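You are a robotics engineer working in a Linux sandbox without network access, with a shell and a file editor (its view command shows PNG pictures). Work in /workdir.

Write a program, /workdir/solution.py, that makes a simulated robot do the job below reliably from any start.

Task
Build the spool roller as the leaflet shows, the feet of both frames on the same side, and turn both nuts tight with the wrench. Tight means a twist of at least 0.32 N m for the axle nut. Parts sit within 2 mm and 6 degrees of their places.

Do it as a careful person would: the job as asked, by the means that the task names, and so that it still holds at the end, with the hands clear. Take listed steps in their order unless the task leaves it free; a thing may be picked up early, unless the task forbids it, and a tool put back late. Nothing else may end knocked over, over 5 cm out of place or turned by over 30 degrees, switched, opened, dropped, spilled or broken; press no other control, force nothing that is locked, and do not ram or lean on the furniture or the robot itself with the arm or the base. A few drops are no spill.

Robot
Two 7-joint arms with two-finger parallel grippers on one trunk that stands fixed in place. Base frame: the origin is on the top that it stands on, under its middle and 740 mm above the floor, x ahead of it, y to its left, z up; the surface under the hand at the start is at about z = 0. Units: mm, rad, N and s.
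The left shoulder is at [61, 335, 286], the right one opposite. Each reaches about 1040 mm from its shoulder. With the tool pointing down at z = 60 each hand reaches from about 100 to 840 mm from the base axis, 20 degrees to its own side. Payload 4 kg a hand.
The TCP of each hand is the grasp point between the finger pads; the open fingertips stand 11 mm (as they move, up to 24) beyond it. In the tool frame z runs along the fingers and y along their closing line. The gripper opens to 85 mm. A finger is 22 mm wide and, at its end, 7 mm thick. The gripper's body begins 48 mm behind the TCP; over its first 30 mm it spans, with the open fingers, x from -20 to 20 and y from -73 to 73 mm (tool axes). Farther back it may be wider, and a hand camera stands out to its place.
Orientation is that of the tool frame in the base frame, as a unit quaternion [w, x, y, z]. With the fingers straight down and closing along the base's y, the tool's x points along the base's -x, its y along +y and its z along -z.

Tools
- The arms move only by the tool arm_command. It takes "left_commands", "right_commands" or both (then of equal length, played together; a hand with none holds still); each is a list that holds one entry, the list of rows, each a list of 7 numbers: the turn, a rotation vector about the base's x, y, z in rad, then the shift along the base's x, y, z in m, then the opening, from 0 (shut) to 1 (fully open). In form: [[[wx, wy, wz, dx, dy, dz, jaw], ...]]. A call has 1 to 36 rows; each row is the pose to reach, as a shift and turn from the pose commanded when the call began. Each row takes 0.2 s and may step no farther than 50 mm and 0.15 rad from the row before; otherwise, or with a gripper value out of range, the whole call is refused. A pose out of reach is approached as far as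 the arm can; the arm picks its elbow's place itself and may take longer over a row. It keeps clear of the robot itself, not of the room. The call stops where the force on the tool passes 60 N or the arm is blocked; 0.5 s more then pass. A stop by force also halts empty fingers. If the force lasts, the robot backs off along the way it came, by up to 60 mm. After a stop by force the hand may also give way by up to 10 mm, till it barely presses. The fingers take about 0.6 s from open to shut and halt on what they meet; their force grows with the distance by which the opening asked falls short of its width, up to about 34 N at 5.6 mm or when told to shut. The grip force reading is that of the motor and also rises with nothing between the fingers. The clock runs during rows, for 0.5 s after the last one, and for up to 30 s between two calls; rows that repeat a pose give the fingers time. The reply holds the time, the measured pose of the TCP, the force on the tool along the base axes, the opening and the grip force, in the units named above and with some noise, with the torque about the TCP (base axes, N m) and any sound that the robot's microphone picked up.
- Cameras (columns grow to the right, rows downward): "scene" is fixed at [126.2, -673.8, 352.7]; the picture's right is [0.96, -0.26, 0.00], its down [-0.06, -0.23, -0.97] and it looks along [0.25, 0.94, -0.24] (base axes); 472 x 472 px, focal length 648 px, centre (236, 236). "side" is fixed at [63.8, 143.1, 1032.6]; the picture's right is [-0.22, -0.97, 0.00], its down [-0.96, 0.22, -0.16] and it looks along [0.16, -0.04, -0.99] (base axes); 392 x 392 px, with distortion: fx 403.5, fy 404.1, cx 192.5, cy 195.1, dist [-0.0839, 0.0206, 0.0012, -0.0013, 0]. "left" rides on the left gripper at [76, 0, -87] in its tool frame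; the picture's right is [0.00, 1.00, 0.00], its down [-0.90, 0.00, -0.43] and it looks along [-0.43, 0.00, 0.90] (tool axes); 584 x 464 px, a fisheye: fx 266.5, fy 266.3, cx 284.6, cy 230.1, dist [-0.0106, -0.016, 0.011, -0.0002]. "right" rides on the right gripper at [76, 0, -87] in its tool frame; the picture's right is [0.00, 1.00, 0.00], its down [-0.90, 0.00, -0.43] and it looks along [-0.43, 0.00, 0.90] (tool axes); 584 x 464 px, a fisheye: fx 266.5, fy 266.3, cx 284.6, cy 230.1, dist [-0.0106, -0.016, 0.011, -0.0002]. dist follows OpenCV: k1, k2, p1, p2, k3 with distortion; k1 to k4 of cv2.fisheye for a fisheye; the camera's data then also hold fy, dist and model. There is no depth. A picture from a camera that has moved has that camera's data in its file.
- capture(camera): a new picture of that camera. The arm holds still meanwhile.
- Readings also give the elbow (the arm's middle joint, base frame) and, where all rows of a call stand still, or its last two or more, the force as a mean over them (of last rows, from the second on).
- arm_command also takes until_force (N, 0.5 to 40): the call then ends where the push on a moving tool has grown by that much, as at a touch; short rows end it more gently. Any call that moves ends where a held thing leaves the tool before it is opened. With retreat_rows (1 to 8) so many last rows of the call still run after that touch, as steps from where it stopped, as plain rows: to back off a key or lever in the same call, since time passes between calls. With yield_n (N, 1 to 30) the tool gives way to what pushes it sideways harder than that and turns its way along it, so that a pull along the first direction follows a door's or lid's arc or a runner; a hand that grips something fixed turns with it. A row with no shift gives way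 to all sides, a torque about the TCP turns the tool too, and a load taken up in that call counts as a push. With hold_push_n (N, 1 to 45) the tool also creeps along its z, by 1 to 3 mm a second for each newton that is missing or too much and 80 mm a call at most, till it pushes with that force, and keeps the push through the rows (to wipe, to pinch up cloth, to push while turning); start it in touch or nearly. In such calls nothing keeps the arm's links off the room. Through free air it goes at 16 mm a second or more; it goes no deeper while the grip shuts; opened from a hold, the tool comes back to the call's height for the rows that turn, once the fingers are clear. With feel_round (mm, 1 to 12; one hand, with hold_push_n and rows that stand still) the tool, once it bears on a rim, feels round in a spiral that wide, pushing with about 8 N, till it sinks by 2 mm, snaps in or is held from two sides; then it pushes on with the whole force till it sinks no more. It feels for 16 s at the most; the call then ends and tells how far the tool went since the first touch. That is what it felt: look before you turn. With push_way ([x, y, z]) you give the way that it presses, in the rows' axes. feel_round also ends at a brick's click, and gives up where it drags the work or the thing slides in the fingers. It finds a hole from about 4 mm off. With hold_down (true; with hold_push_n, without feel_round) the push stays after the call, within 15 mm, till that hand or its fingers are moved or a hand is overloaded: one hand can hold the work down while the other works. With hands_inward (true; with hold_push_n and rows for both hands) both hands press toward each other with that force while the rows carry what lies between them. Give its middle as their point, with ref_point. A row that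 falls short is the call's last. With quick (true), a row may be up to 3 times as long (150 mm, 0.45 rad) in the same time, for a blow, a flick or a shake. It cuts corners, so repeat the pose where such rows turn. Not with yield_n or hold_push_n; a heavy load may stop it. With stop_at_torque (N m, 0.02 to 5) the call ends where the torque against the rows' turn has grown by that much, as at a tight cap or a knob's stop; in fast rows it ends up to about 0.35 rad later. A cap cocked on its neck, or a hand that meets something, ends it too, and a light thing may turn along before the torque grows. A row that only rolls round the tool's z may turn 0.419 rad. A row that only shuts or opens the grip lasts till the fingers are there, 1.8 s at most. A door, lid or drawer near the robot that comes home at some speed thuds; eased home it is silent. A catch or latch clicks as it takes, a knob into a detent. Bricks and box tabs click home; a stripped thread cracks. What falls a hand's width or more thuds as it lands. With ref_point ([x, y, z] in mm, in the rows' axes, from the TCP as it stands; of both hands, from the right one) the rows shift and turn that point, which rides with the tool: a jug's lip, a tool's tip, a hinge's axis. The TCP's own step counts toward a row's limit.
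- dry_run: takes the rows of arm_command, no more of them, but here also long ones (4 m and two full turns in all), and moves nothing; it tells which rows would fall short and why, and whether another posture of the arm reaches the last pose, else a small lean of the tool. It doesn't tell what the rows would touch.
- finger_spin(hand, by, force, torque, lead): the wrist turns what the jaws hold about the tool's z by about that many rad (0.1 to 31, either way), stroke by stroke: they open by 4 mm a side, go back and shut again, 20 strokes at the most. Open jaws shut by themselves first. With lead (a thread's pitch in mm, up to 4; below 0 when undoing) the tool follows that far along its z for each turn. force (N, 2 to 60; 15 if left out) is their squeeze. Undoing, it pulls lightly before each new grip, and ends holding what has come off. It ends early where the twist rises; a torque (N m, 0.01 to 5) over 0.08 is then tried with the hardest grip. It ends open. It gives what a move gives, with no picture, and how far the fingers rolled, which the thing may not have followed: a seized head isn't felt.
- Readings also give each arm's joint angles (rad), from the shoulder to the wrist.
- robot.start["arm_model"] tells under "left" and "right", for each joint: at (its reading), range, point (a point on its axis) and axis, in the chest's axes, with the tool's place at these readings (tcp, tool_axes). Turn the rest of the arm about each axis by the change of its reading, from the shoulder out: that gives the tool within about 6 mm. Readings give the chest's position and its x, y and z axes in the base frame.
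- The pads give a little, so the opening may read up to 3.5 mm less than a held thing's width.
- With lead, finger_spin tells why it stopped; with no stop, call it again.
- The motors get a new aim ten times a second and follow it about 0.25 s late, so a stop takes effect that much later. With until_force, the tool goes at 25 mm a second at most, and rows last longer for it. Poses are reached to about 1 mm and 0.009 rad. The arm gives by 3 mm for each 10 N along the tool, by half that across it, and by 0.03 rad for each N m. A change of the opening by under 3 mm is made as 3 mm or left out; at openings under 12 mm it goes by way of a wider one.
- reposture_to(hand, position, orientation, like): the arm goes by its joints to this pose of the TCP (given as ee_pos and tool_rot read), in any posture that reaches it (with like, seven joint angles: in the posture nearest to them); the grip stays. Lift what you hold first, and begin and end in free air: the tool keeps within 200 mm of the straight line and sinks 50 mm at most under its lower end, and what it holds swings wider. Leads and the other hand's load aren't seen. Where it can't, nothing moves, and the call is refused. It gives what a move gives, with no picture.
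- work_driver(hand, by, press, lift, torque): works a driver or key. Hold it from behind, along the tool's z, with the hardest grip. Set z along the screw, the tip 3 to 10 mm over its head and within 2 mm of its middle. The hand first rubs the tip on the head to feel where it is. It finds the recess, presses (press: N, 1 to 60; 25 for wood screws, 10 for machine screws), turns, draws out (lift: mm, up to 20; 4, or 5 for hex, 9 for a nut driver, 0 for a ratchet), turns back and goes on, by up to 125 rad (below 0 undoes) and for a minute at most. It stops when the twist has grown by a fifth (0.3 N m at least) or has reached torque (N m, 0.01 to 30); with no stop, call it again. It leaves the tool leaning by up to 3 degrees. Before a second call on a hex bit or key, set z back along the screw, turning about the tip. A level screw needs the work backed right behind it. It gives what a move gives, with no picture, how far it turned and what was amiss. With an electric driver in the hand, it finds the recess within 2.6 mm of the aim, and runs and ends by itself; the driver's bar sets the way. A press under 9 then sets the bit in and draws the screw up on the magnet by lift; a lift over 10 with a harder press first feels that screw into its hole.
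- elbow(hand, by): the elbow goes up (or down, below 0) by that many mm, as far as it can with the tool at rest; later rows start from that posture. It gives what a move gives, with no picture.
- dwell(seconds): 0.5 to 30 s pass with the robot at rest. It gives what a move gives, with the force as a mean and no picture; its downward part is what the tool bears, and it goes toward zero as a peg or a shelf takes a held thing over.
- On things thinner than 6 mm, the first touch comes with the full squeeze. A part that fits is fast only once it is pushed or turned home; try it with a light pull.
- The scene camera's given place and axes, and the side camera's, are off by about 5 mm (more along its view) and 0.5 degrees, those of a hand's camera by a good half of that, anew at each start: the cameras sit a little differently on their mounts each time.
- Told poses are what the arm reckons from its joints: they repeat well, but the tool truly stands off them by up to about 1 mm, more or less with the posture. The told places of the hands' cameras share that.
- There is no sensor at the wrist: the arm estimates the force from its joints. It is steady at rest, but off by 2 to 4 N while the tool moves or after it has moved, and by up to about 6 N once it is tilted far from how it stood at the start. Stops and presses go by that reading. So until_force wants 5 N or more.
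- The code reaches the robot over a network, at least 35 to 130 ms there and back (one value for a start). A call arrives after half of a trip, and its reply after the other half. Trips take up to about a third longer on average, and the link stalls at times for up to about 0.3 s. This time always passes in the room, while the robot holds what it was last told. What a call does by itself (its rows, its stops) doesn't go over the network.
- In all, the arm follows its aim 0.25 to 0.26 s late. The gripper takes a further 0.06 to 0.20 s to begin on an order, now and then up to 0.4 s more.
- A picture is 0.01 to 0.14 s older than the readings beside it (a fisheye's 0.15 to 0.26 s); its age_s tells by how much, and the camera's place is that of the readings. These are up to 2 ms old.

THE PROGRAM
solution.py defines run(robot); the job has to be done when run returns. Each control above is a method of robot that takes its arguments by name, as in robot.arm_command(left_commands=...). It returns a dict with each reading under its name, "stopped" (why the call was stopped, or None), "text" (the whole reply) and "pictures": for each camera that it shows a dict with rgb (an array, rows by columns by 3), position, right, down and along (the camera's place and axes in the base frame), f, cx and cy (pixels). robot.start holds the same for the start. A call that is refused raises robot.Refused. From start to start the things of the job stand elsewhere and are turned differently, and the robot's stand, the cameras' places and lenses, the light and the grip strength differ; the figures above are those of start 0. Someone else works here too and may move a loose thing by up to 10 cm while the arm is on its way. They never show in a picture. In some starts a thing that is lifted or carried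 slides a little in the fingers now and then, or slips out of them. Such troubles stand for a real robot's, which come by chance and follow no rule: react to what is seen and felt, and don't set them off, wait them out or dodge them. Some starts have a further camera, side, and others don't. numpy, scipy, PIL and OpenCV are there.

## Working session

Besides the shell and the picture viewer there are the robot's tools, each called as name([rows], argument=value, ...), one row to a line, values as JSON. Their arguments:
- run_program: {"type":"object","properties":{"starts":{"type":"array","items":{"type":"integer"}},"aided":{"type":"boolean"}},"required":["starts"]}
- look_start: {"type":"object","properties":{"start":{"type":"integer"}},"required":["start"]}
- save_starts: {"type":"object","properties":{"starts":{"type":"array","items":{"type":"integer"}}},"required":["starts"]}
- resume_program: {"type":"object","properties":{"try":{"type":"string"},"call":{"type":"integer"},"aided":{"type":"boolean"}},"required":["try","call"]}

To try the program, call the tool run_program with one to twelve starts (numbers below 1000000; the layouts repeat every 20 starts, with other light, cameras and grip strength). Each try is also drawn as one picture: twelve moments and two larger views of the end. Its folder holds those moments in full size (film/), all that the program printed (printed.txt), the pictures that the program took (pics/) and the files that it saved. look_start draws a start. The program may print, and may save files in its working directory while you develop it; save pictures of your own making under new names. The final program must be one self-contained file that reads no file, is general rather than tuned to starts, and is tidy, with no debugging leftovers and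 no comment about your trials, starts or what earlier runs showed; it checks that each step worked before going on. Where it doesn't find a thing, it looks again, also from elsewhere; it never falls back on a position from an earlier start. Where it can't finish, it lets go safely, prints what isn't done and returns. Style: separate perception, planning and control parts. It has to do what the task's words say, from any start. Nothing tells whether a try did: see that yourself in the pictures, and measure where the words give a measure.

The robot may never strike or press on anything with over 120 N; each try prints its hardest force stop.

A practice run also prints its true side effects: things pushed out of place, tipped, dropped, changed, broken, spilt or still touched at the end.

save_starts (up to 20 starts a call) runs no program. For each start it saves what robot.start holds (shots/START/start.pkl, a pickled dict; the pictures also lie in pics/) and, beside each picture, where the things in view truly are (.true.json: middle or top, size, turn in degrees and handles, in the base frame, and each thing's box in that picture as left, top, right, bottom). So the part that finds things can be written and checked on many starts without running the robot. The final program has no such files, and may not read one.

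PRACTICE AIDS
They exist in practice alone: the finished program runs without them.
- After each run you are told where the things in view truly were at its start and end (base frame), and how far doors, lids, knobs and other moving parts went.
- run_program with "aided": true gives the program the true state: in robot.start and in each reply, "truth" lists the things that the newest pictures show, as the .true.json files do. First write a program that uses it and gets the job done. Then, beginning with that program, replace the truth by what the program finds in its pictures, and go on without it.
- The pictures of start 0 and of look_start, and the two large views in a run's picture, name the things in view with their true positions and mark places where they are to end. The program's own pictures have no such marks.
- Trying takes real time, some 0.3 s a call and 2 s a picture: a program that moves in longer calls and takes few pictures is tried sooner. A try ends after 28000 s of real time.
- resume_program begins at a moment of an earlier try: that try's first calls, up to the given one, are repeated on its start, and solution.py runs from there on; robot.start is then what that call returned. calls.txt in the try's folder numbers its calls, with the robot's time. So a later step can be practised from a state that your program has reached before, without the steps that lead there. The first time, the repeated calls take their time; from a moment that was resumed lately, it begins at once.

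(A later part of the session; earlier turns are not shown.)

```bash
cd /workdir && cat src/b_perception.py
```

```text
# ======================================================================================
# Perception
# ======================================================================================

COLOURS = {
    "teal": lambda r, g, b: g - r - 0.7 * np.maximum(b - g, 0),
    "blue": lambda r, g, b: b - np.maximum(g, r),
    "orange": lambda r, g, b: r - 0.7 * g - 0.3 * b,
    "yellow": lambda r, g, b: np.minimum(r, g) - b - abs(r - g),
    "red": lambda r, g, b: r - g - 0.6 * np.maximum(g - b, 0),
    "wood": lambda r, g, b: 300 * (r - b) / (r + b + 30),
    "steel": lambda r, g, b: 300 * (b - r) / (r + b + 30),
    "light": lambda r, g, b: (r + g) / 2,
    "dark": lambda r, g, b: -(r + g + b) / 3,
    "dim red": lambda r, g, b: 2 * COLOURS["red"](r, g, b),
}
LEAST_LEVEL = {"yellow": 0.0, "red": 30.0}      # what a feature has to reach just inside an edge
SHADED = {SPACER: replace(SPACER, colour="dark"), BEARING: replace(BEARING, colour="dim red"),
          NUT: replace(NUT, colour="dark", seen=NUT.solid)}      # how parts look between the fingers
CLEAR_EDGE = 10.0       # fall of a colour feature per pixel that counts as a full edge
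FIELD_OF_VIEW = 60 * DEG


class Mount:
    """How a camera sits on its hand: place and axes (as rows) in the tool frame."""

    def __init__(self, picture, tcp, tool):
        self.told_axes = np.array([picture[k] for k in ("right", "down", "along")]) @ tool
        self.axes = self.told_axes
        self.place = (np.array(picture["position"]) - tcp) @ tool


class View:
    """A picture of a hand's fisheye camera, with the pose and opening of that hand."""

    def __init__(self, picture, tcp, width, mount):
        told = np.array([picture[k] for k in ("right", "down", "along")])
        self.tool = Rotation.from_matrix(told.T @ mount.told_axes).as_matrix()
        self.tcp, self.mount = np.array(tcp, float), mount
        self.rgb = np.asarray(picture["rgb"])
        self.focal = np.array([picture["f"], picture["fy"]])
        self.centre = np.array([picture["cx"], picture["cy"]])
        self.bend = np.r_[np.array(picture["dist"], float)[::-1], 1.0]
        fingers = Kind("fingers", "", [], [box(*ranges) for ranges in finger_boxes(width)])
        self.hand = [Body(fingers, self.tcp, self.tool)]
        self.features = {}

    @property
    def eye(self):
        return self.tcp + self.tool @ self.mount.place

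    @property
    def axes(self):
        return self.mount.axes @ self.tool.T

    def project(self, points):
        local = (points - self.eye) @ self.axes.T
        aside = np.maximum(np.hypot(local[..., 0], local[..., 1]), 1e-9)
        angle = np.arctan2(aside, local[..., 2])
        scale = angle * np.polyval(self.bend, np.minimum(angle, 1.5) ** 2) / aside
        return self.centre + self.focal * local[..., :2] * scale[..., None]

    def rays(self, pixels):
        flat = (pixels - self.centre) / self.focal
        angle = bent = np.linalg.norm(flat, axis=-1, keepdims=True)
        for _ in range(4):
            angle = bent / np.polyval(self.bend, angle ** 2)
        return np.concatenate([unit(flat) * np.sin(angle), np.cos(angle)], axis=-1) @ self.axes

    def on_level(self, pixels, z):
        rays = self.rays(pixels)
        return self.eye + rays * (z - self.eye[2]) / np.minimum(rays[..., 2:], -0.05)

    def shows(self, points, others=()):
        """Which points are in the picture and not hidden by the hand or by the other bodies."""
        pixels, rays = self.project(points), unit(points - self.eye)
        size = np.array(self.rgb.shape[1::-1])
        free = (rays @ self.axes[2] > np.cos(FIELD_OF_VIEW)) & np.all((pixels > 4) & (pixels < size - 5), axis=1)
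        distance = np.linalg.norm(points - self.eye, axis=1)
        for body in [*self.hand, *others]:
            corners = body.corners()
            middle = corners.mean(axis=0)
            near = free & (np.linalg.norm(np.cross(rays, middle - self.eye), axis=1)
                           < np.linalg.norm(corners - middle, axis=1).max())
            if near.any():
                free[near] = body.entry(self.eye, rays[near]) > distance[near] - 1.5
        return free

    def feature(self, colour):
        if colour not in self.features:
            smooth = cv2.GaussianBlur(self.rgb.astype(np.float32), (0, 0), 0.7)
            self.features[colour] = COLOURS[colour](*np.moveaxis(smooth, 2, 0))
        return self.features[colour]

    def sample(self, colour, pixels):
        return ndimage.map_coordinates(self.feature(colour), [pixels[..., 1], pixels[..., 0]], order=1, mode="nearest")


@dataclass
class Edges:
    """Silhouette points of a body, each with the edge that was found for it in a view."""
    view: View
    points: np.ndarray
    normals: np.ndarray
    found: np.ndarray
    strength: np.ndarray
    weight: np.ndarray
    shown: float

    def misses(self, body):
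        return np.sum((self.view.project(body.to_world(self.points)) - self.found) * self.normals, axis=1)


def find_edges(body, view, others, reach):
    """Looks across the body's visible silhouette for the fall of its colour, up to reach pixels off."""
    eye = body.to_local(view.eye)
    pixel = np.linalg.norm(eye) / view.focal[0]
    step = pixel * (8 if body.kind is BOARD else 2)
    contours = [(*prism.contour(eye, step), False) for prism in body.kind.seen]
    for rim in body.kind.holes:
        if unit(eye)[2] > 0.7:
            points, tangents, outward, side = rim.contour(eye, step)
            contours.append((points, tangents, -outward, side, True))
    points, tangents, outward, side = (np.concatenate([c[k] for c in contours]) for k in range(4))
    outside, inside = (body.to_world(points + off * pixel * outward) for off in (1.5, -1.5))
    keep = np.concatenate([np.full(len(c[0]), c[4]) for c in contours])
    keep |= np.isinf(body.entry(view.eye, unit(outside - view.eye), body.kind.seen))
    if body.kind.covers:
        for probe in (outside, body.to_world(points)):
            keep &= body.entry(view.eye, unit(probe - view.eye), body.kind.covers) > np.linalg.norm(probe - view.eye, axis=1)
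    whole = max(keep.sum(), 1)
    keep &= view.shows(np.vstack([outside, inside]), others).reshape(2, -1).all(axis=0)
    points = points[keep]
    pixels = view.project(body.to_world(points))
    along = unit(view.project(body.to_world(points + 0.1 * tangents[keep])) - pixels)
    normals = np.c_[along[:, 1], -along[:, 0]]
    normals *= np.sign(np.sum(normals * (view.project(outside[keep]) - pixels), axis=1))[:, None]

    steps = np.arange(-reach - 1, reach + 1.1, 0.5)
    profile = view.sample(body.kind.colour, pixels[:, None] + steps[:, None] * normals[:, None])
    fall, steps = profile[:, :-2] - profile[:, 2:], steps[1:-1]
    best = 1 + np.argmax((fall * np.exp(-0.5 * (steps / reach) ** 2))[:, 1:-1], axis=1)
    before, peak, after = (fall[np.arange(len(fall)), best + k] for k in (-1, 0, 1))
    shift = steps[best] + np.clip(0.25 * (after - before) / np.maximum(2 * peak - before - after, 1e-3), -0.5, 0.5)
    level = profile[np.arange(len(fall)), best - 1]
    strength = np.clip(peak / CLEAR_EDGE, 0, 1) * (level > LEAST_LEVEL.get(body.kind.colour, -np.inf))
    blurred = (side[keep] > 0.5 * pixel) & (side[keep] < 4 * pixel)     # two edges that run into one
    return Edges(view, points, normals, pixels + shift[:, None] * normals, strength,
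                 strength ** 2 * np.where(blurred, 0.15, 1), len(points) / whole)


def moved(body, change):
    return replace(body, place=body.place + change[:3], axes=turn(change[3:6]) @ body.axes)


def settle(misses_at, start, weights, reach):
    """Robust least squares for unknowns that are scaled to a plausible size of one about zero."""
    x = start.copy()
    for _ in range(3):
        misses = misses_at(x)
        slopes = np.array([(misses_at(x + step) - misses) / 1e-3 for step in np.eye(len(x)) * 1e-3]).T
        trust = weights / (1 + (3 * misses / reach) ** 2)
        x -= np.linalg.solve(slopes.T @ (trust[:, None] * slopes) + np.eye(len(x)), slopes.T @ (trust * misses) + x)
    return x


def fit(body, views, slack, others=(), reaches=(6, 3, 2), riders=()):
    """Moves a body till its silhouettes lie on the edges in the views, and scores the match from 0 to 1.

    slack tells how far it may plausibly shift along and turn about x, y and z. Riders move with it."""
    def group(trial):
        carrier = moved(body, trial * slack)
        return [carrier] + [rider.carried_by(carrier) for rider in riders]

    def misses_at(trial):
        there = group(trial)
        return np.concatenate([e.misses(there[k]) for k, e in edges])

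    x, slack = np.zeros(6), np.array(slack, float)
    for reach in reaches:
        members = group(x)
        edges = [(k, find_edges(member, view, [*others, *members[:k], *members[k + 1:]], reach))
                 for k, member in enumerate(members) for view in views]
        edges = [(k, e) for k, e in edges if len(e.points) >= 8]
        if not edges:
            return replace(body, score=0.0)
        x = settle(misses_at, x, np.concatenate([e.weight for _, e in edges]), reach)
    strength = np.concatenate([e.strength for _, e in edges])
    return replace(group(x)[0], score=np.mean(strength * np.exp(-0.5 * misses_at(x) ** 2)),
                   shown=max(e.shown for _, e in edges))


def calibrate(mount, views, bodies, others):
    """Corrects a camera's mount so that views from all round agree on where these level bodies lie."""
    place, axes = mount.place, mount.axes

    def apply(x):
        mount.place, mount.axes = place + 2 * x[:3], axes @ turn(0.3 * DEG * x[3:6])
        return [moved(body, [5 * dx, 5 * dy, 0, 0, 0, 0.02 * spin])
                for body, (dx, dy, spin, _) in zip(bodies, x[6:].reshape(-1, 4))]

    x = np.zeros(6 + 4 * len(bodies))
    for reach in (9, 5, 3, 2, 2):
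        edges = [(k, find_edges(body, view, others, reach)) for k, body in enumerate(apply(x)) for view in views]

        def misses_at(trial):
            there = apply(trial)
            return np.concatenate([e.misses(there[k]) + 0.3 * trial[9 + 4 * k] for k, e in edges])
        x = settle(misses_at, x, np.concatenate([e.weight for _, e in edges]), reach)
    return apply(x)


def patches(view, colour, board):
    """The pixels of each patch in which a colour stands out from its surroundings."""
    feature = view.feature(colour)
    if colour in ("yellow", "red", "steel"):
        around = cv2.medianBlur(np.clip(feature + 128, 0, 255).astype(np.uint8), 61) - 128.0
        if colour == "yellow":      # against the table, the board's wood is yellowish too
            around = np.maximum(around, ndimage.maximum_filter(around, 61) - 10)
        mask = feature - around > (np.maximum(-0.35 * around, 10) if colour == "steel" else 24)
    else:
        mask = feature / (view.rgb.max(axis=2) + 30.0) > {"orange": 0.42, "blue": 0.13, "teal": 0.08}[colour]
    if colour == "steel":
        mask[rows, columns] = beyond_board(board, view.on_level(np.c_[columns, rows], BOARD_TOP)) < -2
    bridge = np.ones((9, 9) if colour == "teal" else (3, 3))       # an axle may cross its frame
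    labels = cv2.connectedComponents(cv2.morphologyEx(mask.astype(np.uint8), cv2.MORPH_CLOSE, bridge))[1]
    groups = ndimage.value_indices(labels, ignore_value=0).values()
    return [np.c_[columns, rows].astype(float) for rows, columns in groups if len(rows) >= 10]


def lying_guesses(kind, middle, yaw=0.0):
    return [Body(kind, middle, turn_z(yaw + k * 45 * DEG) @ turn_y(90 * DEG)) for k in range(4)]


def guesses(kind, view, pixels, board):
    """The poses in which a part of this kind, on the board or on the table, could make this patch."""
    size = np.ptp(kind.corners, axis=0)
    face = np.mean([(prism.low + prism.high) / 2 for prism in kind.seen])
    floors = (BOARD_TOP, 0.0) if board else (BOARD_TOP,)
    for floor, lying in itertools.product(floors, (False, True) if kind in (SPACER, ROLLER) else (False,)):
        z = floor + (kind.width if lying else kind.height) / 2
        points = view.on_level(pixels, z + face)
        middle = at_height(points.mean(axis=0), z)
        if board and (beyond_board(board, middle) > 5 if floor else not -5 < beyond_board(board, middle) < 220):
            continue
        long = np.linalg.eigh(np.cov(points[:, :2].T))[1][:, 1]
        along, yaw = (points - middle)[:, :2] @ long, heading(long)
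        if not (0.7 if size[0] > 100 else 0.25) < np.ptp(along) / np.hypot(size[0], kind.height) < 1.6:
            continue
        if lying:
            yield from lying_guesses(kind, middle, yaw)
        elif kind is SPANNER:
            for inset in (-8, 1, 10, 19):
                yield Body(kind, middle + way(yaw) * (along.max() - inset), turn_z(yaw + JAW_ANGLE))
                yield Body(kind, middle + way(yaw) * (along.min() + inset), turn_z(yaw + JAW_ANGLE + np.pi))
        elif kind in (AXLE_FRAME, SIDE_FRAME):
            yield from (Body(kind, middle + turn_z(a) @ [0, 8, 0], turn_z(a)) for a in (yaw, yaw + np.pi))
        else:
            yield from (Body(kind, middle, turn_z(a * DEG)) for a in ((0, 20, 40) if kind is NUT else (0,)))


def slack_of(body, shift=4.0, lift=0.0):
    """How a part may differ from a guess: a lying roller may also rest aslant on an edge."""
    if body.kind is ROLLER and not body.upright:
        return shift, shift, 5 * lift, 0.1 * lift, 0.1 * lift, 0.2
    spins = not body.upright or body.kind not in (SPACER, BEARING, ROLLER)
    return shift, shift, lift, 0, 0, 0.2 * spins


def best_of(bodies):
    return max(bodies, key=lambda body: body.score, default=None)


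def spacer_attitude(spacer, views, board, others):
    """Refits a spacer as standing or as lying, by whether its dark bore shows from above."""
    view = max(views, key=lambda v: v.shows(spacer.place[None], others)[0] * unit(v.eye - spacer.place)[2])
    floor = floor_under(board, spacer.place)
    standing = Body(SPACER, at_height(spacer.place, floor + SPACER.height / 2), np.eye(3))
    face = fit(standing, [view], slack_of(standing, 2), others, (4, 2))
    rim, bore = (view.sample("light", view.project(face.place + circle(r, 12) + 4 * UP)) for r in (5.4, 2))
    on_peg = any(apart(board.to_world([x, y, 0]), face.place) < 4 for x, y, *_ in SPACER.holders)
    if on_peg or np.median(rim) - bore.mean() > 20:
        return fit(face, views, slack_of(face, 2), others, (3, 2))
    lying = lying_guesses(SPACER, at_height(face.place, floor + SPACER.width / 2))
    return best_of(fit(body, views, slack_of(body, 2), others, (4, 3, 2)) for body in lying)


def overlap(body, other):
    """Whether a body's middle lies in another one, or so close to it that both cannot be there."""
    local = other.to_local(body.place)
    return any(np.max(p.normals @ local - p.offsets) < 3.5 for p in other.kind.solid if p is not PLANK)


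def search(kind, views, board, others, least=0.55):
    """All parts of a kind that the views show apart from the other bodies, the best match first."""
    found = []
    for view in views:
        for pixels in patches(view, kind.colour, board):
            ray = view.rays(pixels.mean(axis=0, keepdims=True))
            if any(np.isfinite(body.entry(view.eye, ray)[0]) for body in [*found, *view.hand, *others]
                   if body.kind in (kind, view.hand[0].kind)):
                continue
            trials = [fit(body, [view], slack_of(body), others, (6, 3)) for body in guesses(kind, view, pixels, board)]
            trials = sorted((t for t in trials if t.score > 0.4), key=lambda t: -t.score)[:6]
            best = best_of(fit(t, views, slack_of(t, 2, 0.3), others, (3, 2)) for t in trials)
            if best and best.score > least and not any(overlap(best, body) for body in others):
                found.append(spacer_attitude(best, views, board, others) if kind is SPACER else best)
    found.sort(key=lambda body: -body.score)
    return [body for k, body in enumerate(found)
            if all(apart(body.place, better.place) > 0.8 * max(kind.width, 13) for better in found[:k])]


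def board_under(frame, views, others):
    """The board, whose nest in the middle holds the axle frame."""
    guess = Body(BOARD, at_height(frame.place, BOARD_TOP / 2), turn_z(frame.yaw))
    return fit(guess, views, (5, 5, 0, 0, 0, 0.02), others)


@dataclass
class Slope:
    """A board that leans, as the leaflet does: its foot line and how it rises behind that."""
    foot: np.ndarray
    back: np.ndarray
    rise: float
    half_width: float

    def heights(self, points, top=290.0):
        depth = (points - self.foot) @ self.back
        inside = (abs((points - self.foot) @ np.cross(UP, self.back)) < self.half_width) & (depth < 1.3 * top / self.rise)
        return np.where(inside, np.clip(depth * self.rise, 0, top), 0)


def raised_points(views, board):
    """Marks that stand above the table beside the board, triangulated from pairs of views."""
    sift, points = cv2.SIFT_create(1500), [np.zeros((0, 3))]
    marks = [(view, *sift.detectAndCompute(cv2.cvtColor(view.rgb, cv2.COLOR_RGB2GRAY), None)) for view in views]
    for (a, keys_a, looks_a), (b, keys_b, looks_b) in itertools.combinations(marks, 2):
        pairs = [m for m, n in cv2.BFMatcher().knnMatch(looks_a, looks_b, k=2) if m.distance < 0.8 * n.distance]
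        if np.linalg.norm(a.eye - b.eye) < 50 or not pairs:
            continue
        from_a = a.rays(np.array([keys_a[m.queryIdx].pt for m in pairs]))
        from_b = b.rays(np.array([keys_b[m.trainIdx].pt for m in pairs]))
        across = np.cross(from_a, from_b)
        spread = np.maximum(np.linalg.norm(across, axis=1), 1e-6)
        distance = np.sum(np.cross(b.eye - a.eye, from_b) * across, axis=1) / spread ** 2
        good = (spread > 0.12) & (distance > 100) & (distance < 700) & (abs(across @ (b.eye - a.eye)) < 2 * spread)
        points.append(a.eye + from_a[good] * distance[good, None])
    points = np.vstack(points)
    return points[(points[:, 2] > 10) & (points[:, 2] < 300) & (beyond_board(board, points) > 15)]


def find_leaflet(views, board):
    """The leaflet's face, as the steep plane that holds most of the raised marks."""
    points, best = raised_points(views, board), np.zeros((0, 3))
    chance = np.random.default_rng(0)
    for _ in range(600 if len(points) > 10 else 0):
        a, b, c = points[chance.choice(len(points), 3, replace=False)]
        normal = unit(np.cross(b - a, c - a))
        on = abs((points - a) @ normal) < 3
        if 0.2 < abs(normal[2]) < 0.85 and on.sum() > len(best):
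            best = points[on]
    if len(best) < 25:
        return None
    middle = np.median(best, axis=0)
    best = best[np.linalg.norm(best - middle, axis=1) < 350]
    middle = best.mean(axis=0)
    normal = np.linalg.eigh(np.cov(best.T))[1][:, 0]
    normal *= np.sign(normal[2])
    back, rise = -unit(at_height(normal, 0)), np.hypot(*normal[:2]) / normal[2]
    side = np.cross(UP, back)
    left, right = np.percentile((best - middle) @ side, [1, 99])
    foot = at_height(middle, 0) - back * middle[2] / rise + side * (left + right) / 2
    return Slope(foot, back, rise, max(right - left, 420) / 2 + 45)


class Scene:
    """What is known of the table: board, axle frame, leaflet, the loose parts and those mounted."""

    def __init__(self):
        self.board = self.frame = self.leaflet = None
        self.loose = []
        self.mounted = []       # in the frame's own axes
        self.emptied = []       # holders whose part has been taken

    def bodies(self, without=None):
        fixed = [self.board, self.frame] + [part.carried_by(self.frame) for part in self.mounted] if self.frame else []
        return [body for body in fixed + self.loose if body is not without]

    def parts(self, kind):
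        return [body for body in self.loose if body.kind is kind]

    def due(self, kind):
        """How many parts of a kind are still to be used."""
        total = sum(len(places) for step, _, places in STEPS if step is kind) or 1
        return total - sum(part.kind is kind for part in self.mounted)

    def seat(self, kind, z, x):
        """A part as it would sit on the frame, in the frame's own axes."""
        return Body(kind, np.array([x, 0, z - BOARD_TOP - AXLE_FRAME.height / 2]), np.eye(3))

    def holder(self, kind, holder):
        x, y, z, yaw = holder
        return Body(kind, at_height(self.board.to_world([x, y, 0]), z), turn_z(self.board.yaw + yaw))

    def move_frame(self, frame):
        """Takes the frame to be there; the board and what lies on it go with it."""
        def along(body):
            return body.within(self.frame).carried_by(frame)
        for part in self.loose:
            if beyond_board(self.board, part.place) < 0:
                part.place, part.axes = along(part).place, along(part).axes
        self.board, self.frame = along(self.board), frame

    def find_frame(self, views):
        """Finds the axle frame and the board under it anywhere in the views; tells whether that worked."""
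        frames = [fit(guess, views, (2, 2, 0, 0, 0, 0.02), (), (3, 2), self.mounted)
                  for guess in search(AXLE_FRAME, views, None, [], 0.4)]
        frame = best_of(frames)
        board = board_under(frame, views, []) if frame and frame.score > 0.5 else None
        if board is None or board.score < 0.3:
            return False
        if self.frame:
            self.move_frame(frame)
        self.frame, self.board = frame, board
        return True

    def refit_board(self, view, others=()):
        board = fit(self.board, [view], (2, 2, 0, 0, 0, 0.01), [*self.bodies(without=self.board), *others])
        self.board = board if board.score > 0.5 else self.board

    def refit_frame(self, view, others=()):
        """Corrects the frame's place by a close view of it and of what it carries; tells whether it is still there."""
        self.refit_board(view, others)
        riders = [part for part in self.mounted if part.kind is not NUT]
        frame = fit(replace(self.frame, axes=self.board.axes), [view], (2, 2, 0, 0, 0, 0.008), [*self.loose, *others],
                    riders=riders)
        self.frame = frame if frame.score > 0.45 else self.frame
        return frame.score > 0.45

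    def find_parts(self, kind, views):
        """Looks for missing parts of a kind, on their holders and elsewhere."""
        for holder in kind.holders:
            guess = self.holder(kind, holder)
            if holder not in self.emptied and all(apart(guess.place, part.place) > 8 for part in self.parts(kind)):
                part = fit(guess, views, slack_of(guess, 2), self.bodies(), (3, 2))
                self.loose += [part] if part.score > 0.45 and apart(part.place, guess.place) < 4 else []
        missing = self.due(kind) - len(self.parts(kind))
        if missing > 0:
            self.loose += self.search(kind, views, self.bodies())[:missing]

    def search(self, kind, views, others):
        found = search(kind, views, self.board, others)
        return [part for part in found if self.leaflet is None or self.leaflet.heights(part.place) < 25]

    def look_again(self, part, view):
        """Refits a loose part to a fresh view, or finds where it has gone; None if the view does not show it."""
        self.refit_board(view)
        others = self.bodies(without=part)
        seen = fit(part, [view], slack_of(part, 3), others)
        if part.kind is SPACER and (min(part.score, seen.score) < 0.35 or apart(seen.place, part.place) > 2.5):
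            seen = spacer_attitude(seen, [view], self.board, others)
        if seen.score < (0.35 if part.kind in (SPACER, SPANNER) else 0.45):
            seen = min(self.search(part.kind, [view], others), key=lambda body: apart(body.place, part.place), default=None)
        self.loose = [body for body in self.loose if body is not part] + ([seen] if seen else [])
        return seen

    def follow_rollers(self, view):
        """Standing rollers are tall enough to be in the hand's way: notes one that is no longer where it was."""
        known = self.parts(ROLLER)
        for new in self.search(ROLLER, [view], self.bodies()) if known else ():
            scores = [fit(old, [view], slack_of(old, 2), self.bodies(without=old)).score for old in known]
            gone = [old for old, score in zip(known, scores) if score < 0.4 and apart(old.place, new.place) < 130]
            if gone and new.score > 0.7:
                gone[0].place, gone[0].axes = new.place, new.axes

    def in_hand(self, held, view):
        """Where in the tool frame a held part is seen to be. Of a small one only a slide along the fingers shows well."""
        hand, long = view.hand[0], held.kind is SIDE_FRAME
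        part = replace(held, kind=SHADED.get(held.kind, held.kind)).carried_by(hand)
        slack = (2, 2, 2, 0, 0, 0.02) if long else (0.3, 0.3, 2, 0, 0, 0)
        seen = best_of(fit(replace(part, place=part.place + by * hand.axes[:, 2]), [view], slack, self.bodies(), (4, 2))
                       for by in (0, -4, 4, -8, 8, 12)).within(hand)
        slide = seen.place[2] - held.place[2] - 0.5
        if seen.score < 0.45 or not (long or abs(slide) > 1.5):
            return held
        return seen if long else replace(held, place=held.place + slide * UP)

    def height_over(self, seat, view):
        """How far above its seat a part sits on the axle; None if the view shows none there."""
        part, others = seat.carried_by(self.frame), self.bodies()
        rises = np.arange(0, AXLE_TIP + part.kind.height / 2 - part.place[2], 5)
        best = best_of(fit(replace(part, place=part.place + rise * UP), [view], (0.15, 0.15, 3, 0, 0, 0), others, (3, 2))
                       for rise in rises)
        return best.place[2] - part.place[2] if best.score > 0.45 else None

    def take(self, part):
        self.loose.remove(part)
        self.emptied += [h for h in part.kind.holders if apart(self.holder(part.kind, h).place, part.place) < 5]
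```

```bash
cd /workdir && cat src/c_planning.py
```

```text
# ======================================================================================
# Planning
# ======================================================================================

TRAVEL_FLOOR = AXLE_TIP + 14        # between two places the hand and its load stay above this
LOOK_FLOOR = 96.0                   # the fingertips' height for a look at a part: above a standing roller
LOWEST_OVER_AXLE = AXLE_TIP - 42    # the TCP's height at which an axle between the fingers nears the palm
ROW_SHIFT, ROW_TURN = 45.0, 0.13
YAWS = np.arange(24) * 15 * DEG
LEANS = np.array([0, 8, -8, 16, -16, 24, -24]) * DEG
PAD_OFFSETS = (0, 4, -4, 7, -7)
WOUND_UP, UNWOUND = 325 * DEG, 25 * DEG      # the hand's roll at either end of a stroke on a nut
FLAT = 60 * DEG                     # from one flat of a nut to the next
JAW_CLEAR = 17.0                    # drawn back so far, the spanner's jaw is clear of the nut
CAMERA_PLACE = np.array([76.0, 0.0, -87.0])


@dataclass(eq=False)
class Pose:
    """A pose of the tool: fingers down and turned by yaw. A tilt leans the hand toward that yaw, camera on top."""
    place: np.ndarray
    yaw: float
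    tilt: float = 0.0

    @cached_property
    def axes(self):
        return turn_z(self.yaw) @ turn_y(self.tilt) @ np.diag([-1.0, 1.0, -1.0])

    @staticmethod
    def of(place, axes):
        return Pose(place, heading(axes[:, 1]) - np.pi / 2, np.arctan2(axes[2, 0], -axes[2, 2]))

    @staticmethod
    def putting(local, point, yaw, tilt=0.0):
        """The pose that brings a point of the tool frame to a point of the base frame."""
        return Pose(point - Pose(point, yaw, tilt).axes @ local, yaw, tilt)

    def to_world(self, points):
        return np.asarray(points, float) @ self.axes.T + self.place

    def lowest(self, points):
        return self.to_world(points)[:, 2].min()

    def shifted(self, by):
        return replace(self, place=self.place + by)

    def at(self, z):
        return replace(self, place=at_height(self.place, z))

    def turned(self, angle, pivot):
        return Pose(pivot + turn_z(angle) @ (self.place - pivot), self.yaw + angle, self.tilt)


def line(start, goal, step=ROW_SHIFT):
    """Poses, one for each row, on the straight way to the goal."""
    shift, spin, lean = goal.place - start.place, wrap(goal.yaw - start.yaw), goal.tilt - start.tilt
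    count = int(max(np.linalg.norm(shift) / step, np.hypot(spin, lean) / ROW_TURN)) + 1
    return [Pose(start.place + s * shift, start.yaw + s * spin, start.tilt + s * lean)
            for s in np.arange(1, count + 1) / count]


class Limb:
    """What one arm can reach with its elbow up."""

    # Least and greatest value, and the distance from them at which the strain begins.
    LIMITS = np.array([(262, 722, 45),                  # from the shoulder to the wrist
                       (0.25, 1.9, 0.2),                # the wrist's bend
                       (-2.6, 2.6, 0.6),                # the forearm's twist
                       (20 * DEG, 340 * DEG, 0.2),      # the hand's roll
                       (240, np.inf, 20),               # from the shoulder to the wrist, seen from above
                       (55, np.inf, 50)])               # how far the wrist is ahead of the shoulder

    def __init__(self, model, chest):
        shoulder, elbow, wrist = np.array(model["point"])[[1, 3, 5]]
        self.shoulder = shoulder + chest
        self.upper, self.fore, self.hand = np.linalg.norm(np.diff([shoulder, elbow, wrist, model["tcp"]], axis=0), axis=1)

    def span(self, pose):
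        return pose.place - self.hand * pose.axes[:, 2] - self.shoulder

    def posture(self, pose):
        span, (_, closing, fingers) = self.span(pose), pose.axes.T
        length, side = np.linalg.norm(span), unit(np.cross(UP, span))
        drop = np.arccos(np.clip((self.fore ** 2 + length ** 2 - self.upper ** 2) / (2 * self.fore * length), -1, 1))
        forearm = turn(side * drop) @ unit(span)
        hinge = unit(np.cross(forearm, fingers))
        return np.array([length, np.arccos(np.clip(forearm @ fingers, -1, 1)),
                         np.arctan2(np.cross(side, hinge) @ forearm, side @ hinge),
                         np.arctan2(np.cross(closing, hinge) @ fingers, closing @ hinge) % (2 * np.pi),
                         np.hypot(*span[:2]), span[0]])

    def roll(self, pose):
        return self.posture(pose)[3]

    def strain(self, pose):
        """Zero well inside the limits, one at a limit and infinite beyond."""
        spare = np.min((self.posture(pose)[:, None] - self.LIMITS[:, :2]) * [1, -1], axis=1) / self.LIMITS[:, 2]
        return np.sum(np.maximum(1 - spare, 0) ** 2) if spare.min() >= 0 else np.inf

    def swing(self, start, roll, goal):
        """Poses on the way to the goal that takes the wrist round the shoulder and keeps the roll in its range."""
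        ends = []
        for pose, near in ((start, roll), (goal, self.roll(goal))):
            span = self.span(pose)
            bearing = heading(span)
            ends.append([np.hypot(*span[:2]), bearing, pose.place[2], near + wrap(pose.yaw - bearing - near), pose.tilt])

        def between(share):
            radius, bearing, z, spin, tilt = np.array([1 - share, share]) @ ends
            wrist = self.shoulder + radius * way(bearing)
            return Pose.putting([0, 0, -self.hand], wrist, bearing + spin, tilt).at(z)

        samples = [between(share) for share in np.linspace(0, 1, 9)]
        rows = max(max(np.linalg.norm(b.place - a.place) / ROW_SHIFT, np.hypot(b.yaw - a.yaw, b.tilt - a.tilt) / ROW_TURN)
                   for a, b in zip(samples, samples[1:]))
        return [between(share) for share in np.linspace(0, 1, int(8 * rows) + 2)]

    def rest(self):
        """High and out to its own side, clear of the other arm."""
        bearing = np.sign(self.shoulder[1]) * 35 * DEG
        return Pose(at_height(self.shoulder + 330 * way(bearing), 520), bearing + np.pi)


def skin(boxes, step):
    """Points all over the faces of boxes."""
    points = []
    for ranges in boxes:
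        grid = np.stack(np.meshgrid(*(np.linspace(a, b, int((b - a) / step) + 2) for a, b in ranges)), axis=-1)
        outer = np.ones(grid.shape[:3], bool)
        outer[1:-1, 1:-1, 1:-1] = False
        points.append(grid[outer])
    return np.vstack(points)


@lru_cache(maxsize=64)
def hand_points(width, opening):
    """The fingers as they sweep from one opening to the other, and the bulk behind: links, cameras and wrist."""
    boxes = finger_boxes(width, opening)
    behind = [((30, 100), (-25, 25), (-125, -65)), ((30, 72), (-47, 47), (-175, -138)), ((-50, 44), (-44, 44), (-320, -80))]
    return skin(boxes[:4], 3), np.vstack([skin(boxes[4:], 8), skin(behind, 12)])


class Relief:
    """The height of all that stands on the table, on a grid of 1 mm round the board."""

    SIZE = 1100

    def __init__(self, scene, pillars, without=None, axle=None):
        self.origin = np.round(scene.board.place[:2]) - self.SIZE // 2
        self.points = np.dstack([np.moveaxis(np.indices((self.SIZE,) * 2), 0, 2) + self.origin, np.zeros((self.SIZE,) * 2)])
        self.heights = scene.leaflet.heights(self.points) if scene.leaflet else np.zeros((self.SIZE,) * 2)
        for body in scene.bodies(without):
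            for prism in body.kind.solid:
                self.raise_to(body, prism)
        for middle, radius, height in [*pillars, *([(axle, 19, 0)] if axle is not None else [])]:
            cv2.circle(self.heights, [int(k) for k in self.cells(middle)[::-1]], radius, height, -1)
        self.widened = {}
        self.unseen = np.clip(beyond_board(scene.board, self.points) - 120, 0, 150)      # room for other things

    def cells(self, points):
        return np.clip(np.round(points[..., :2] - self.origin).astype(int), 0, self.SIZE - 1)

    def raise_to(self, body, prism, far=1e6):
        corners = body.to_world(prism.corners)
        low, high = self.cells(corners.min(axis=0)), self.cells(corners.max(axis=0)) + 1
        window = self.heights[low[0]:high[0], low[1]:high[1]]
        eye = at_height(corners.mean(axis=0), far)
        rays = unit(self.points[low[0]:high[0], low[1]:high[1]].reshape(-1, 3) - eye)
        np.maximum(window, (far + body.entry(eye, rays, [prism]) * rays[:, 2]).reshape(window.shape), out=window)

    def lift(self, points, margin):
        """How far the points must rise to clear all that lies within a margin of them."""
        if margin not in self.widened:
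            kernel = cv2.getStructuringElement(cv2.MORPH_ELLIPSE, (2 * margin + 1,) * 2)
            heights = np.maximum(self.heights, self.unseen) if margin > 4 else self.heights
            self.widened[margin] = cv2.dilate(heights.astype(np.float32), kernel)
        return np.max(self.widened[margin][tuple(self.cells(points).T)] - points[:, 2])

    def room(self, pose, width, opening, rise=0.0):
        """A cost for how narrow it is for the hand, and the pose raised by what it needs, up to rise."""
        fingers, bulk = (pose.to_world(points) for points in hand_points(round(width), round(opening)))
        if self.lift(bulk, 6) < -3:
            for margin, cost in ((4, 0), (2, 0.4), (1, 1.5), (0, 4)):
                lift = max(self.lift(fingers, margin) + 1.3, 0)
                if lift <= rise:
                    return cost + 0.3 * lift, pose.shifted(lift * UP)
        return np.inf, pose

    def free_spots(self, radius):
        """Points of the board with at least so much level room round them, each with that room."""
        level = (abs(self.heights - BOARD_TOP) < 0.5).astype(np.uint8)
        room = cv2.distanceTransform(level, cv2.DIST_L2, 5)[::15, ::15]
        return list(zip(self.points[::15, ::15][room >= radius] + BOARD_TOP * UP, room[room >= radius]))


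@dataclass
class Hold:
    """Where the fingers may take a part: a point of it that lies so deep between them, and the hand's choices."""
    point: np.ndarray
    depth: float
    width: float
    yaws: np.ndarray
    tilts: np.ndarray = field(default_factory=lambda: LEANS)
    offsets: tuple = (0,)
    firm: bool = True       # whether the part keeps its attitude as the fingers shut


def holds(part):
    kind, both_ways = part.kind, np.array([0, np.pi])
    if not part.upright:
        along = heading(part.axes[:, 2]) + both_ways
        if kind is ROLLER:
            return [Hold(part.place, 12, 30, along, np.arange(-60, 61, 6) * DEG),
                    Hold(part.place, 10, kind.height, along + np.pi / 2),
                    *(Hold(part.to_world([0, 0, z]), 12, 30, along, np.arange(-54, 55, 6) * DEG) for z in (-16, 16))]
        return [Hold(part.place, 5, kind.width, along, offsets=(*PAD_OFFSETS, 9, -9)),
                Hold(part.place, 5, kind.height, along + np.pi / 2, offsets=(*PAD_OFFSETS, 9, -9)),
                *(Hold(part.place, 5, kind.width * np.cos(aslant) + kind.height * abs(np.sin(aslant)), along + aslant,
                       offsets=PAD_OFFSETS, firm=False) for aslant in np.array([-68, -45, -22, 22, 45, 68]) * DEG)]
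    if kind is SPANNER:
        return [Hold(part.to_world([*on_handle([92, 0]), 0]), 9, kind.width, part.yaw - JAW_ANGLE + both_ways)]
    if kind is SIDE_FRAME:
        return [Hold(part.to_world([0, -5, 4]), 6.5, kind.width, part.yaw + both_ways)]
    top = part.place + kind.height / 2 * UP
    if kind is ROLLER:
        return [Hold(top, 20, kind.width, YAWS)]
    return [Hold(top, 6, kind.width, part.yaw + YAWS[::4] if kind is NUT else YAWS, offsets=PAD_OFFSETS)]


def opening_for(width):
    return min(8 + 1.12 * width, 85.0)


def release_tilt(held, tilt):
    """The hand's tilt at which a part, taken at the given tilt, is best let go, and whether it will stand then."""
    sideways, along = held.axes[[0, 2], 2]
    standing = np.arctan2(-sideways, along)
    standing = wrap(standing - 40 * DEG, np.pi) + 40 * DEG
    reached = np.clip(standing, -45 * DEG, 62 * DEG)
    low_corner = held.kind is SPACER and held.place[0] < 1       # there it nearly touches the board when let go
    tips_over = (36 if low_corner else 3) * DEG
    hangs = Pose(np.zeros(3), 0, reached).to_world(held.place - 12 * UP)[2] < 10
    stands = abs(held.axes[1, 2]) < 0.3 and abs(standing - reached) < tips_over and hangs
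    return (reached, True) if stands else (tilt, False)


@dataclass
class Grasp:
    arm: object
    pose: Pose
    width: float
    held: Body          # the part in the tool frame
    direct: bool        # whether it can go on to its seat from this grasp
    stands: bool        # whether it can be put down upright
    cost: float


class Planner:
    """Chooses arms, poses and ways that are in reach and clear of what the scene holds."""

    def __init__(self, scene, arms):
        self.scene, self.arms = scene, arms
        self.pillars = [(np.zeros(2), 58, 2000)] + [(arm.limb.shoulder, 52, 2000) for arm in arms]
        self.shunned = []       # poses at which something went wrong

    def relief(self, without=None, axle=None):
        return Relief(self.scene, self.pillars, without, axle)

    def effort(self, arm, pose, rise=0.0):
        """What it costs this arm to get to a pose, and from there up by so much."""
        cost = arm.limb.strain(pose) + arm.limb.strain(pose.shifted(rise * UP))
        if np.isinf(cost):
            return cost
        cost += sum(3 for bad in self.shunned if apart(bad.place, pose.place) < 30 and abs(wrap(bad.yaw - pose.yaw)) < 0.7)
        return cost + 0.2 * abs(arm.limb.roll(pose) - arm.roll) + 1.5 * arm.resting + 1.5 * (not arm.calibrated)

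    @staticmethod
    def cheapest(options, what, place=None):
        """The choice of least cost among tuples that begin with their cost."""
        cost, *choice = min(options, key=lambda option: option[0], default=(np.inf,))
        if np.isinf(cost):
            raise NoRoom(what, place)
        return choice

    def route(self, arm, goal, opening):
        """Poses from where the arm is up to a safe height, across, and down to the goal."""
        load = [arm.held.corners() + 6 * UP * (arm.held.kind is ROLLER)] if arm.held else []       # a roller may sink
        points = np.vstack([*hand_points(round(opening), round(opening)), *load])
        relief, frame = self.relief(), self.scene.frame.place
        hubs = [Pose(frame, heading(frame - arm.limb.shoulder) + roll) for roll in (arm.roll, arm.limb.roll(goal))]
        for stops in ([arm.pose, goal], [arm.pose, *hubs, goal]):
            z = max(max(relief.lift(pose.to_world(points), 6) + 12, TRAVEL_FLOOR - pose.lowest(points))
                    for pose in self.swings(arm, [stop.at(0) for stop in stops])[1:])
            if z < 500:
                across = self.swings(arm, [stop.at(max(z, stop.place[2])) for stop in stops])
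                up = line(arm.pose, across[0]) + across[:1] if z > arm.place[2] + 3 else []
                down = across[-1:] + line(across[-1], goal, 30) if z > goal.place[2] + 3 else [goal]
                return up + across[1:] + down
        raise Trouble("found no way past the robot's own body")

    @staticmethod
    def swings(arm, stops):
        poses = [stops[0]]
        for k, stop in enumerate(stops[1:]):
            poses += arm.limb.swing(poses[-1], arm.limb.roll(poses[-1]) if k else arm.roll, stop)[1:]
        return poses

    def lookout(self, arms, eye, yaw=None):
        """An arm and a pose that bring its camera to a point, or as near to it as is in reach."""
        relief, options = self.relief(), []
        for arm, facing, nearer in itertools.product(arms, YAWS, (0, 40, -40, 80, -80, 130, -130, 200)):
            pose = Pose.putting(CAMERA_PLACE, eye - nearer * unit(at_height(eye - arm.limb.shoulder, 0)), facing)
            cost = self.effort(arm, pose) + abs(nearer) / 30 + (0 if yaw is None else 1.5 * abs(wrap(facing - yaw)))
            if cost < np.inf:
                options.append((cost + relief.room(pose, 0, 85)[0], arm, pose))
        return self.cheapest(options, "look there")

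    def over(self, grasp):
        """A pose straight above a grasp from which to look at the part."""
        fingers = hand_points(round(grasp.width), round(opening_for(grasp.width)))[0]
        return grasp.pose.shifted(max(LOOK_FLOOR - grasp.pose.lowest(fingers), 45) * UP)

    def grasps(self, part, relief):
        for hold, arm in itertools.product(holds(part), self.arms):
            for yaw, tilt in itertools.product(hold.yaws, hold.tilts):
                pad = np.array([0, 0, finger_reach(hold.width) - hold.depth])
                effort = self.effort(arm, Pose.putting(pad, hold.point, yaw, tilt), TRAVEL_FLOOR - BOARD_TOP)
                for offset in hold.offsets if effort < np.inf else ():
                    pose = Pose.putting(pad + [offset, 0, 0], hold.point, yaw, tilt)
                    narrow, pose = relief.room(pose, hold.width, opening_for(hold.width), 2.5)
                    if narrow < np.inf:
                        aside = apart(hold.point, part.place) * (part.kind is ROLLER)
                        yield self.rate(arm, pose, hold.width, part, offset, effort + narrow + aside / 8 + 3 * (not hold.firm))

    def grasp(self, part, seat=None):
        """The best grasp for a part: one that takes it to its seat, else one that takes it to a better place."""
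        grasps = sorted(self.grasps(part, self.relief(without=part)), key=lambda grasp: grasp.cost)
        bare = seat and self.relief(without=part, axle=seat.place)
        for grasp in grasps[:60]:
            if not (seat and grasp.direct) or min(cost for cost, _ in self.seatings(grasp, seat, bare)) < np.inf:
                return grasp
        raise NoRoom(f"take the {part.kind.name}", (seat if grasps else part).place)

    @staticmethod
    def rate(arm, pose, width, part, offset, cost):
        held = part.within(pose)
        tilt, stands = release_tilt(held, pose.tilt)
        direct = part.upright and (part.kind is not NUT or (pose.tilt == 0 and offset == 0))
        if part.kind is ROLLER and stands and not part.upright:
            cost += 3 * abs(abs(pose.tilt) - 50 * DEG)
        else:
            cost += 6 * abs(pose.tilt) + 0.12 * abs(offset + 7 * (stands and not part.upright))
        if part.kind is SPANNER:
            cost += 25 * abs(pose.tilt) + (held.place[0] < 0)       # best with the jaw on the camera's side
        return Grasp(arm, pose, width, held, direct, stands, cost + (0 if direct else 5 if stands else 10))

    def seatings(self, grasp, seat, relief):
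        """Poses that have the held part on its seat, or as low over it as the palm allows, with their costs."""
        held, tilt, opening = grasp.held, grasp.pose.tilt, opening_for(grasp.width)
        fixed_yaw = seat.yaw - held.carried_by(Pose(seat.place, 0, tilt)).yaw
        for yaw in {SIDE_FRAME: [fixed_yaw], SPANNER: fixed_yaw + YAWS[::4]}.get(held.kind, YAWS):
            pose = Pose.putting(held.place, seat.place, yaw, tilt)
            pose = pose.at(max(pose.place[2], LOWEST_OVER_AXLE))
            cost = self.effort(grasp.arm, pose, TRAVEL_FLOOR - pose.lowest(held.corners()))
            if cost < np.inf:
                cost += relief.room(pose, grasp.width, opening, 3)[0] + self.next_step_cost(grasp, pose, seat, relief)
            yield cost, pose

    def next_step_cost(self, grasp, pose, seat, relief):
        """A nut needs a long first stroke, the spanner room to turn."""
        limb, kind = grasp.arm.limb, grasp.held.kind
        if kind is NUT:
            return abs(limb.roll(pose) - WOUND_UP)
        if kind is SPANNER:
            outline = grasp.held.to_world(np.c_[on_handle([(x, 0) for x in range(-30, 130, 4)]), np.zeros(40)])
            swept = [pose.turned(-angle, seat.place) for angle in np.linspace(-0.1, FLAT + 0.2, 7)]
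            return max(np.inf if relief.lift(p.to_world(outline), 18) > 0
                       else limb.strain(p) + relief.room(p, grasp.width, grasp.width + 16)[0] for p in swept)
        return 0.0

    def seating(self, grasp, seat):
        options = self.seatings(grasp, seat, self.relief(axle=seat.place))
        return self.cheapest(options, f"bring the {grasp.held.kind.name} to its place", seat.place)[0]

    def set_downs(self, grasp, tilt, stands, relief):
        """Poses at this tilt that have the held part just over a free spot of the board, the best first."""
        arm, held = grasp.arm, grasp.held
        size = np.linalg.norm(held.kind.corners[:, :2] if stands else held.kind.corners, axis=1).max()
        fingers = hand_points(round(grasp.width), round(opening_for(grasp.width)))[0]
        level = Pose(np.zeros(3), 0, tilt)
        bottom = min(level.lowest(held.corners()), level.lowest(fingers) - 1.5)
        spots = [(-min(room, size + 45) / 10 + abs(apart(spot, arm.limb.shoulder) - 480) / 150
                  + max(190 - apart(spot, self.scene.frame.place), 0) / 30 * (held.kind is ROLLER), spot)
                 for spot, room in relief.free_spots(min(size + 8, 42))]
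        options = []
        for (cost, spot), yaw in itertools.product(sorted(spots, key=lambda s: s[0])[:60], YAWS):
            pose = Pose.putting(held.place, spot, yaw, tilt).at(BOARD_TOP - bottom)
            cost += self.effort(arm, pose, TRAVEL_FLOOR - BOARD_TOP)
            if cost < np.inf and relief.lift(pose.to_world(held.corners()), 4) < 1:
                options.append((cost + relief.room(pose, grasp.width, opening_for(grasp.width), 1)[0], pose))
        return [pose for cost, pose in sorted(options, key=lambda option: option[0]) if cost < np.inf]

    def laying_down(self, grasp):
        """A pose in which to let the held part go, upright if that can be, and how the part will rest there."""
        held, relief = replace(grasp.held, score=0.0), self.relief()
        tilt, stands = release_tilt(held, grasp.pose.tilt)
        if held.kind in (SPANNER, SIDE_FRAME):      # these go back on their rests
            part = self.scene.holder(held.kind, held.kind.holders[0])
            yaw = part.yaw - held.carried_by(Pose(part.place, 0, grasp.pose.tilt)).yaw
            pose = Pose.putting(held.place, part.place, yaw, grasp.pose.tilt)
            if self.effort(grasp.arm, pose, TRAVEL_FLOOR - BOARD_TOP) < np.inf and relief.lift(part.corners(), 2) < 5:
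                return pose, part
        for pose in self.set_downs(grasp, tilt, True, relief) if stands else ():
            part = held.carried_by(pose)
            return pose, Body(held.kind, at_height(part.place, BOARD_TOP + held.kind.height / 2), turn_z(part.yaw))
        poses = self.set_downs(grasp, grasp.pose.tilt, False, relief)
        if not poses:
            raise NoRoom(f"put the {held.kind.name} down", None)
        pose = next((pose for pose in poses[:150] if self.can_stand_up(held.carried_by(pose), relief)), poses[0])
        return pose, held.carried_by(pose)

    def can_stand_up(self, part, relief):
        """Whether a lying part can be taken so that it stands when it is put down, even if it rolls a little."""
        rolled = (replace(part, place=part.place + aside * np.cross(UP, part.axes[:, 2])) for aside in (0, -8, 8))
        return all(any(grasp.stands and grasp.cost < 12 for grasp in self.grasps(body, relief)) for body in rolled)

    def at_axle(self, point, opening, tilt, cost_of):
        """An arm and a pose in which the fingertips, astride an axle, are at this point of it."""
        relief, options = self.relief(axle=point), []
        edge = np.array([-11.0 * (tilt > 0), 0, finger_reach(opening)])
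        for arm, yaw in itertools.product(self.arms, YAWS):
            pose = Pose.putting(edge, point, yaw, tilt)
            cost = self.effort(arm, pose, TRAVEL_FLOOR - point[2])
            if cost < np.inf:
                options.append((cost + cost_of(arm, pose) + relief.room(pose, opening, opening + 12)[0], arm, pose))
        return self.cheapest(options, "reach the part on the axle", point)

    def pushing(self, point, opening, tilt):
        """Under load the arm yields along its reach: the pads should lie that way."""
        return self.at_axle(point, opening, tilt, lambda arm, pose: abs(np.sin(pose.yaw - heading(point - arm.limb.shoulder))))

    def spinning(self, point):
        """At a nut the wrist needs room to roll both ways."""
        return self.at_axle(point, NUT.width, 0, lambda arm, pose: 3 * abs(arm.limb.roll(pose) - WOUND_UP + 1.5 * FLAT))

    def pinching(self, point, width, yaw):
        """The fingers close along the line that they would at this yaw."""
        return self.at_axle(point, width, 0, lambda arm, pose: 10 * abs(np.sin(pose.yaw - yaw)))
```

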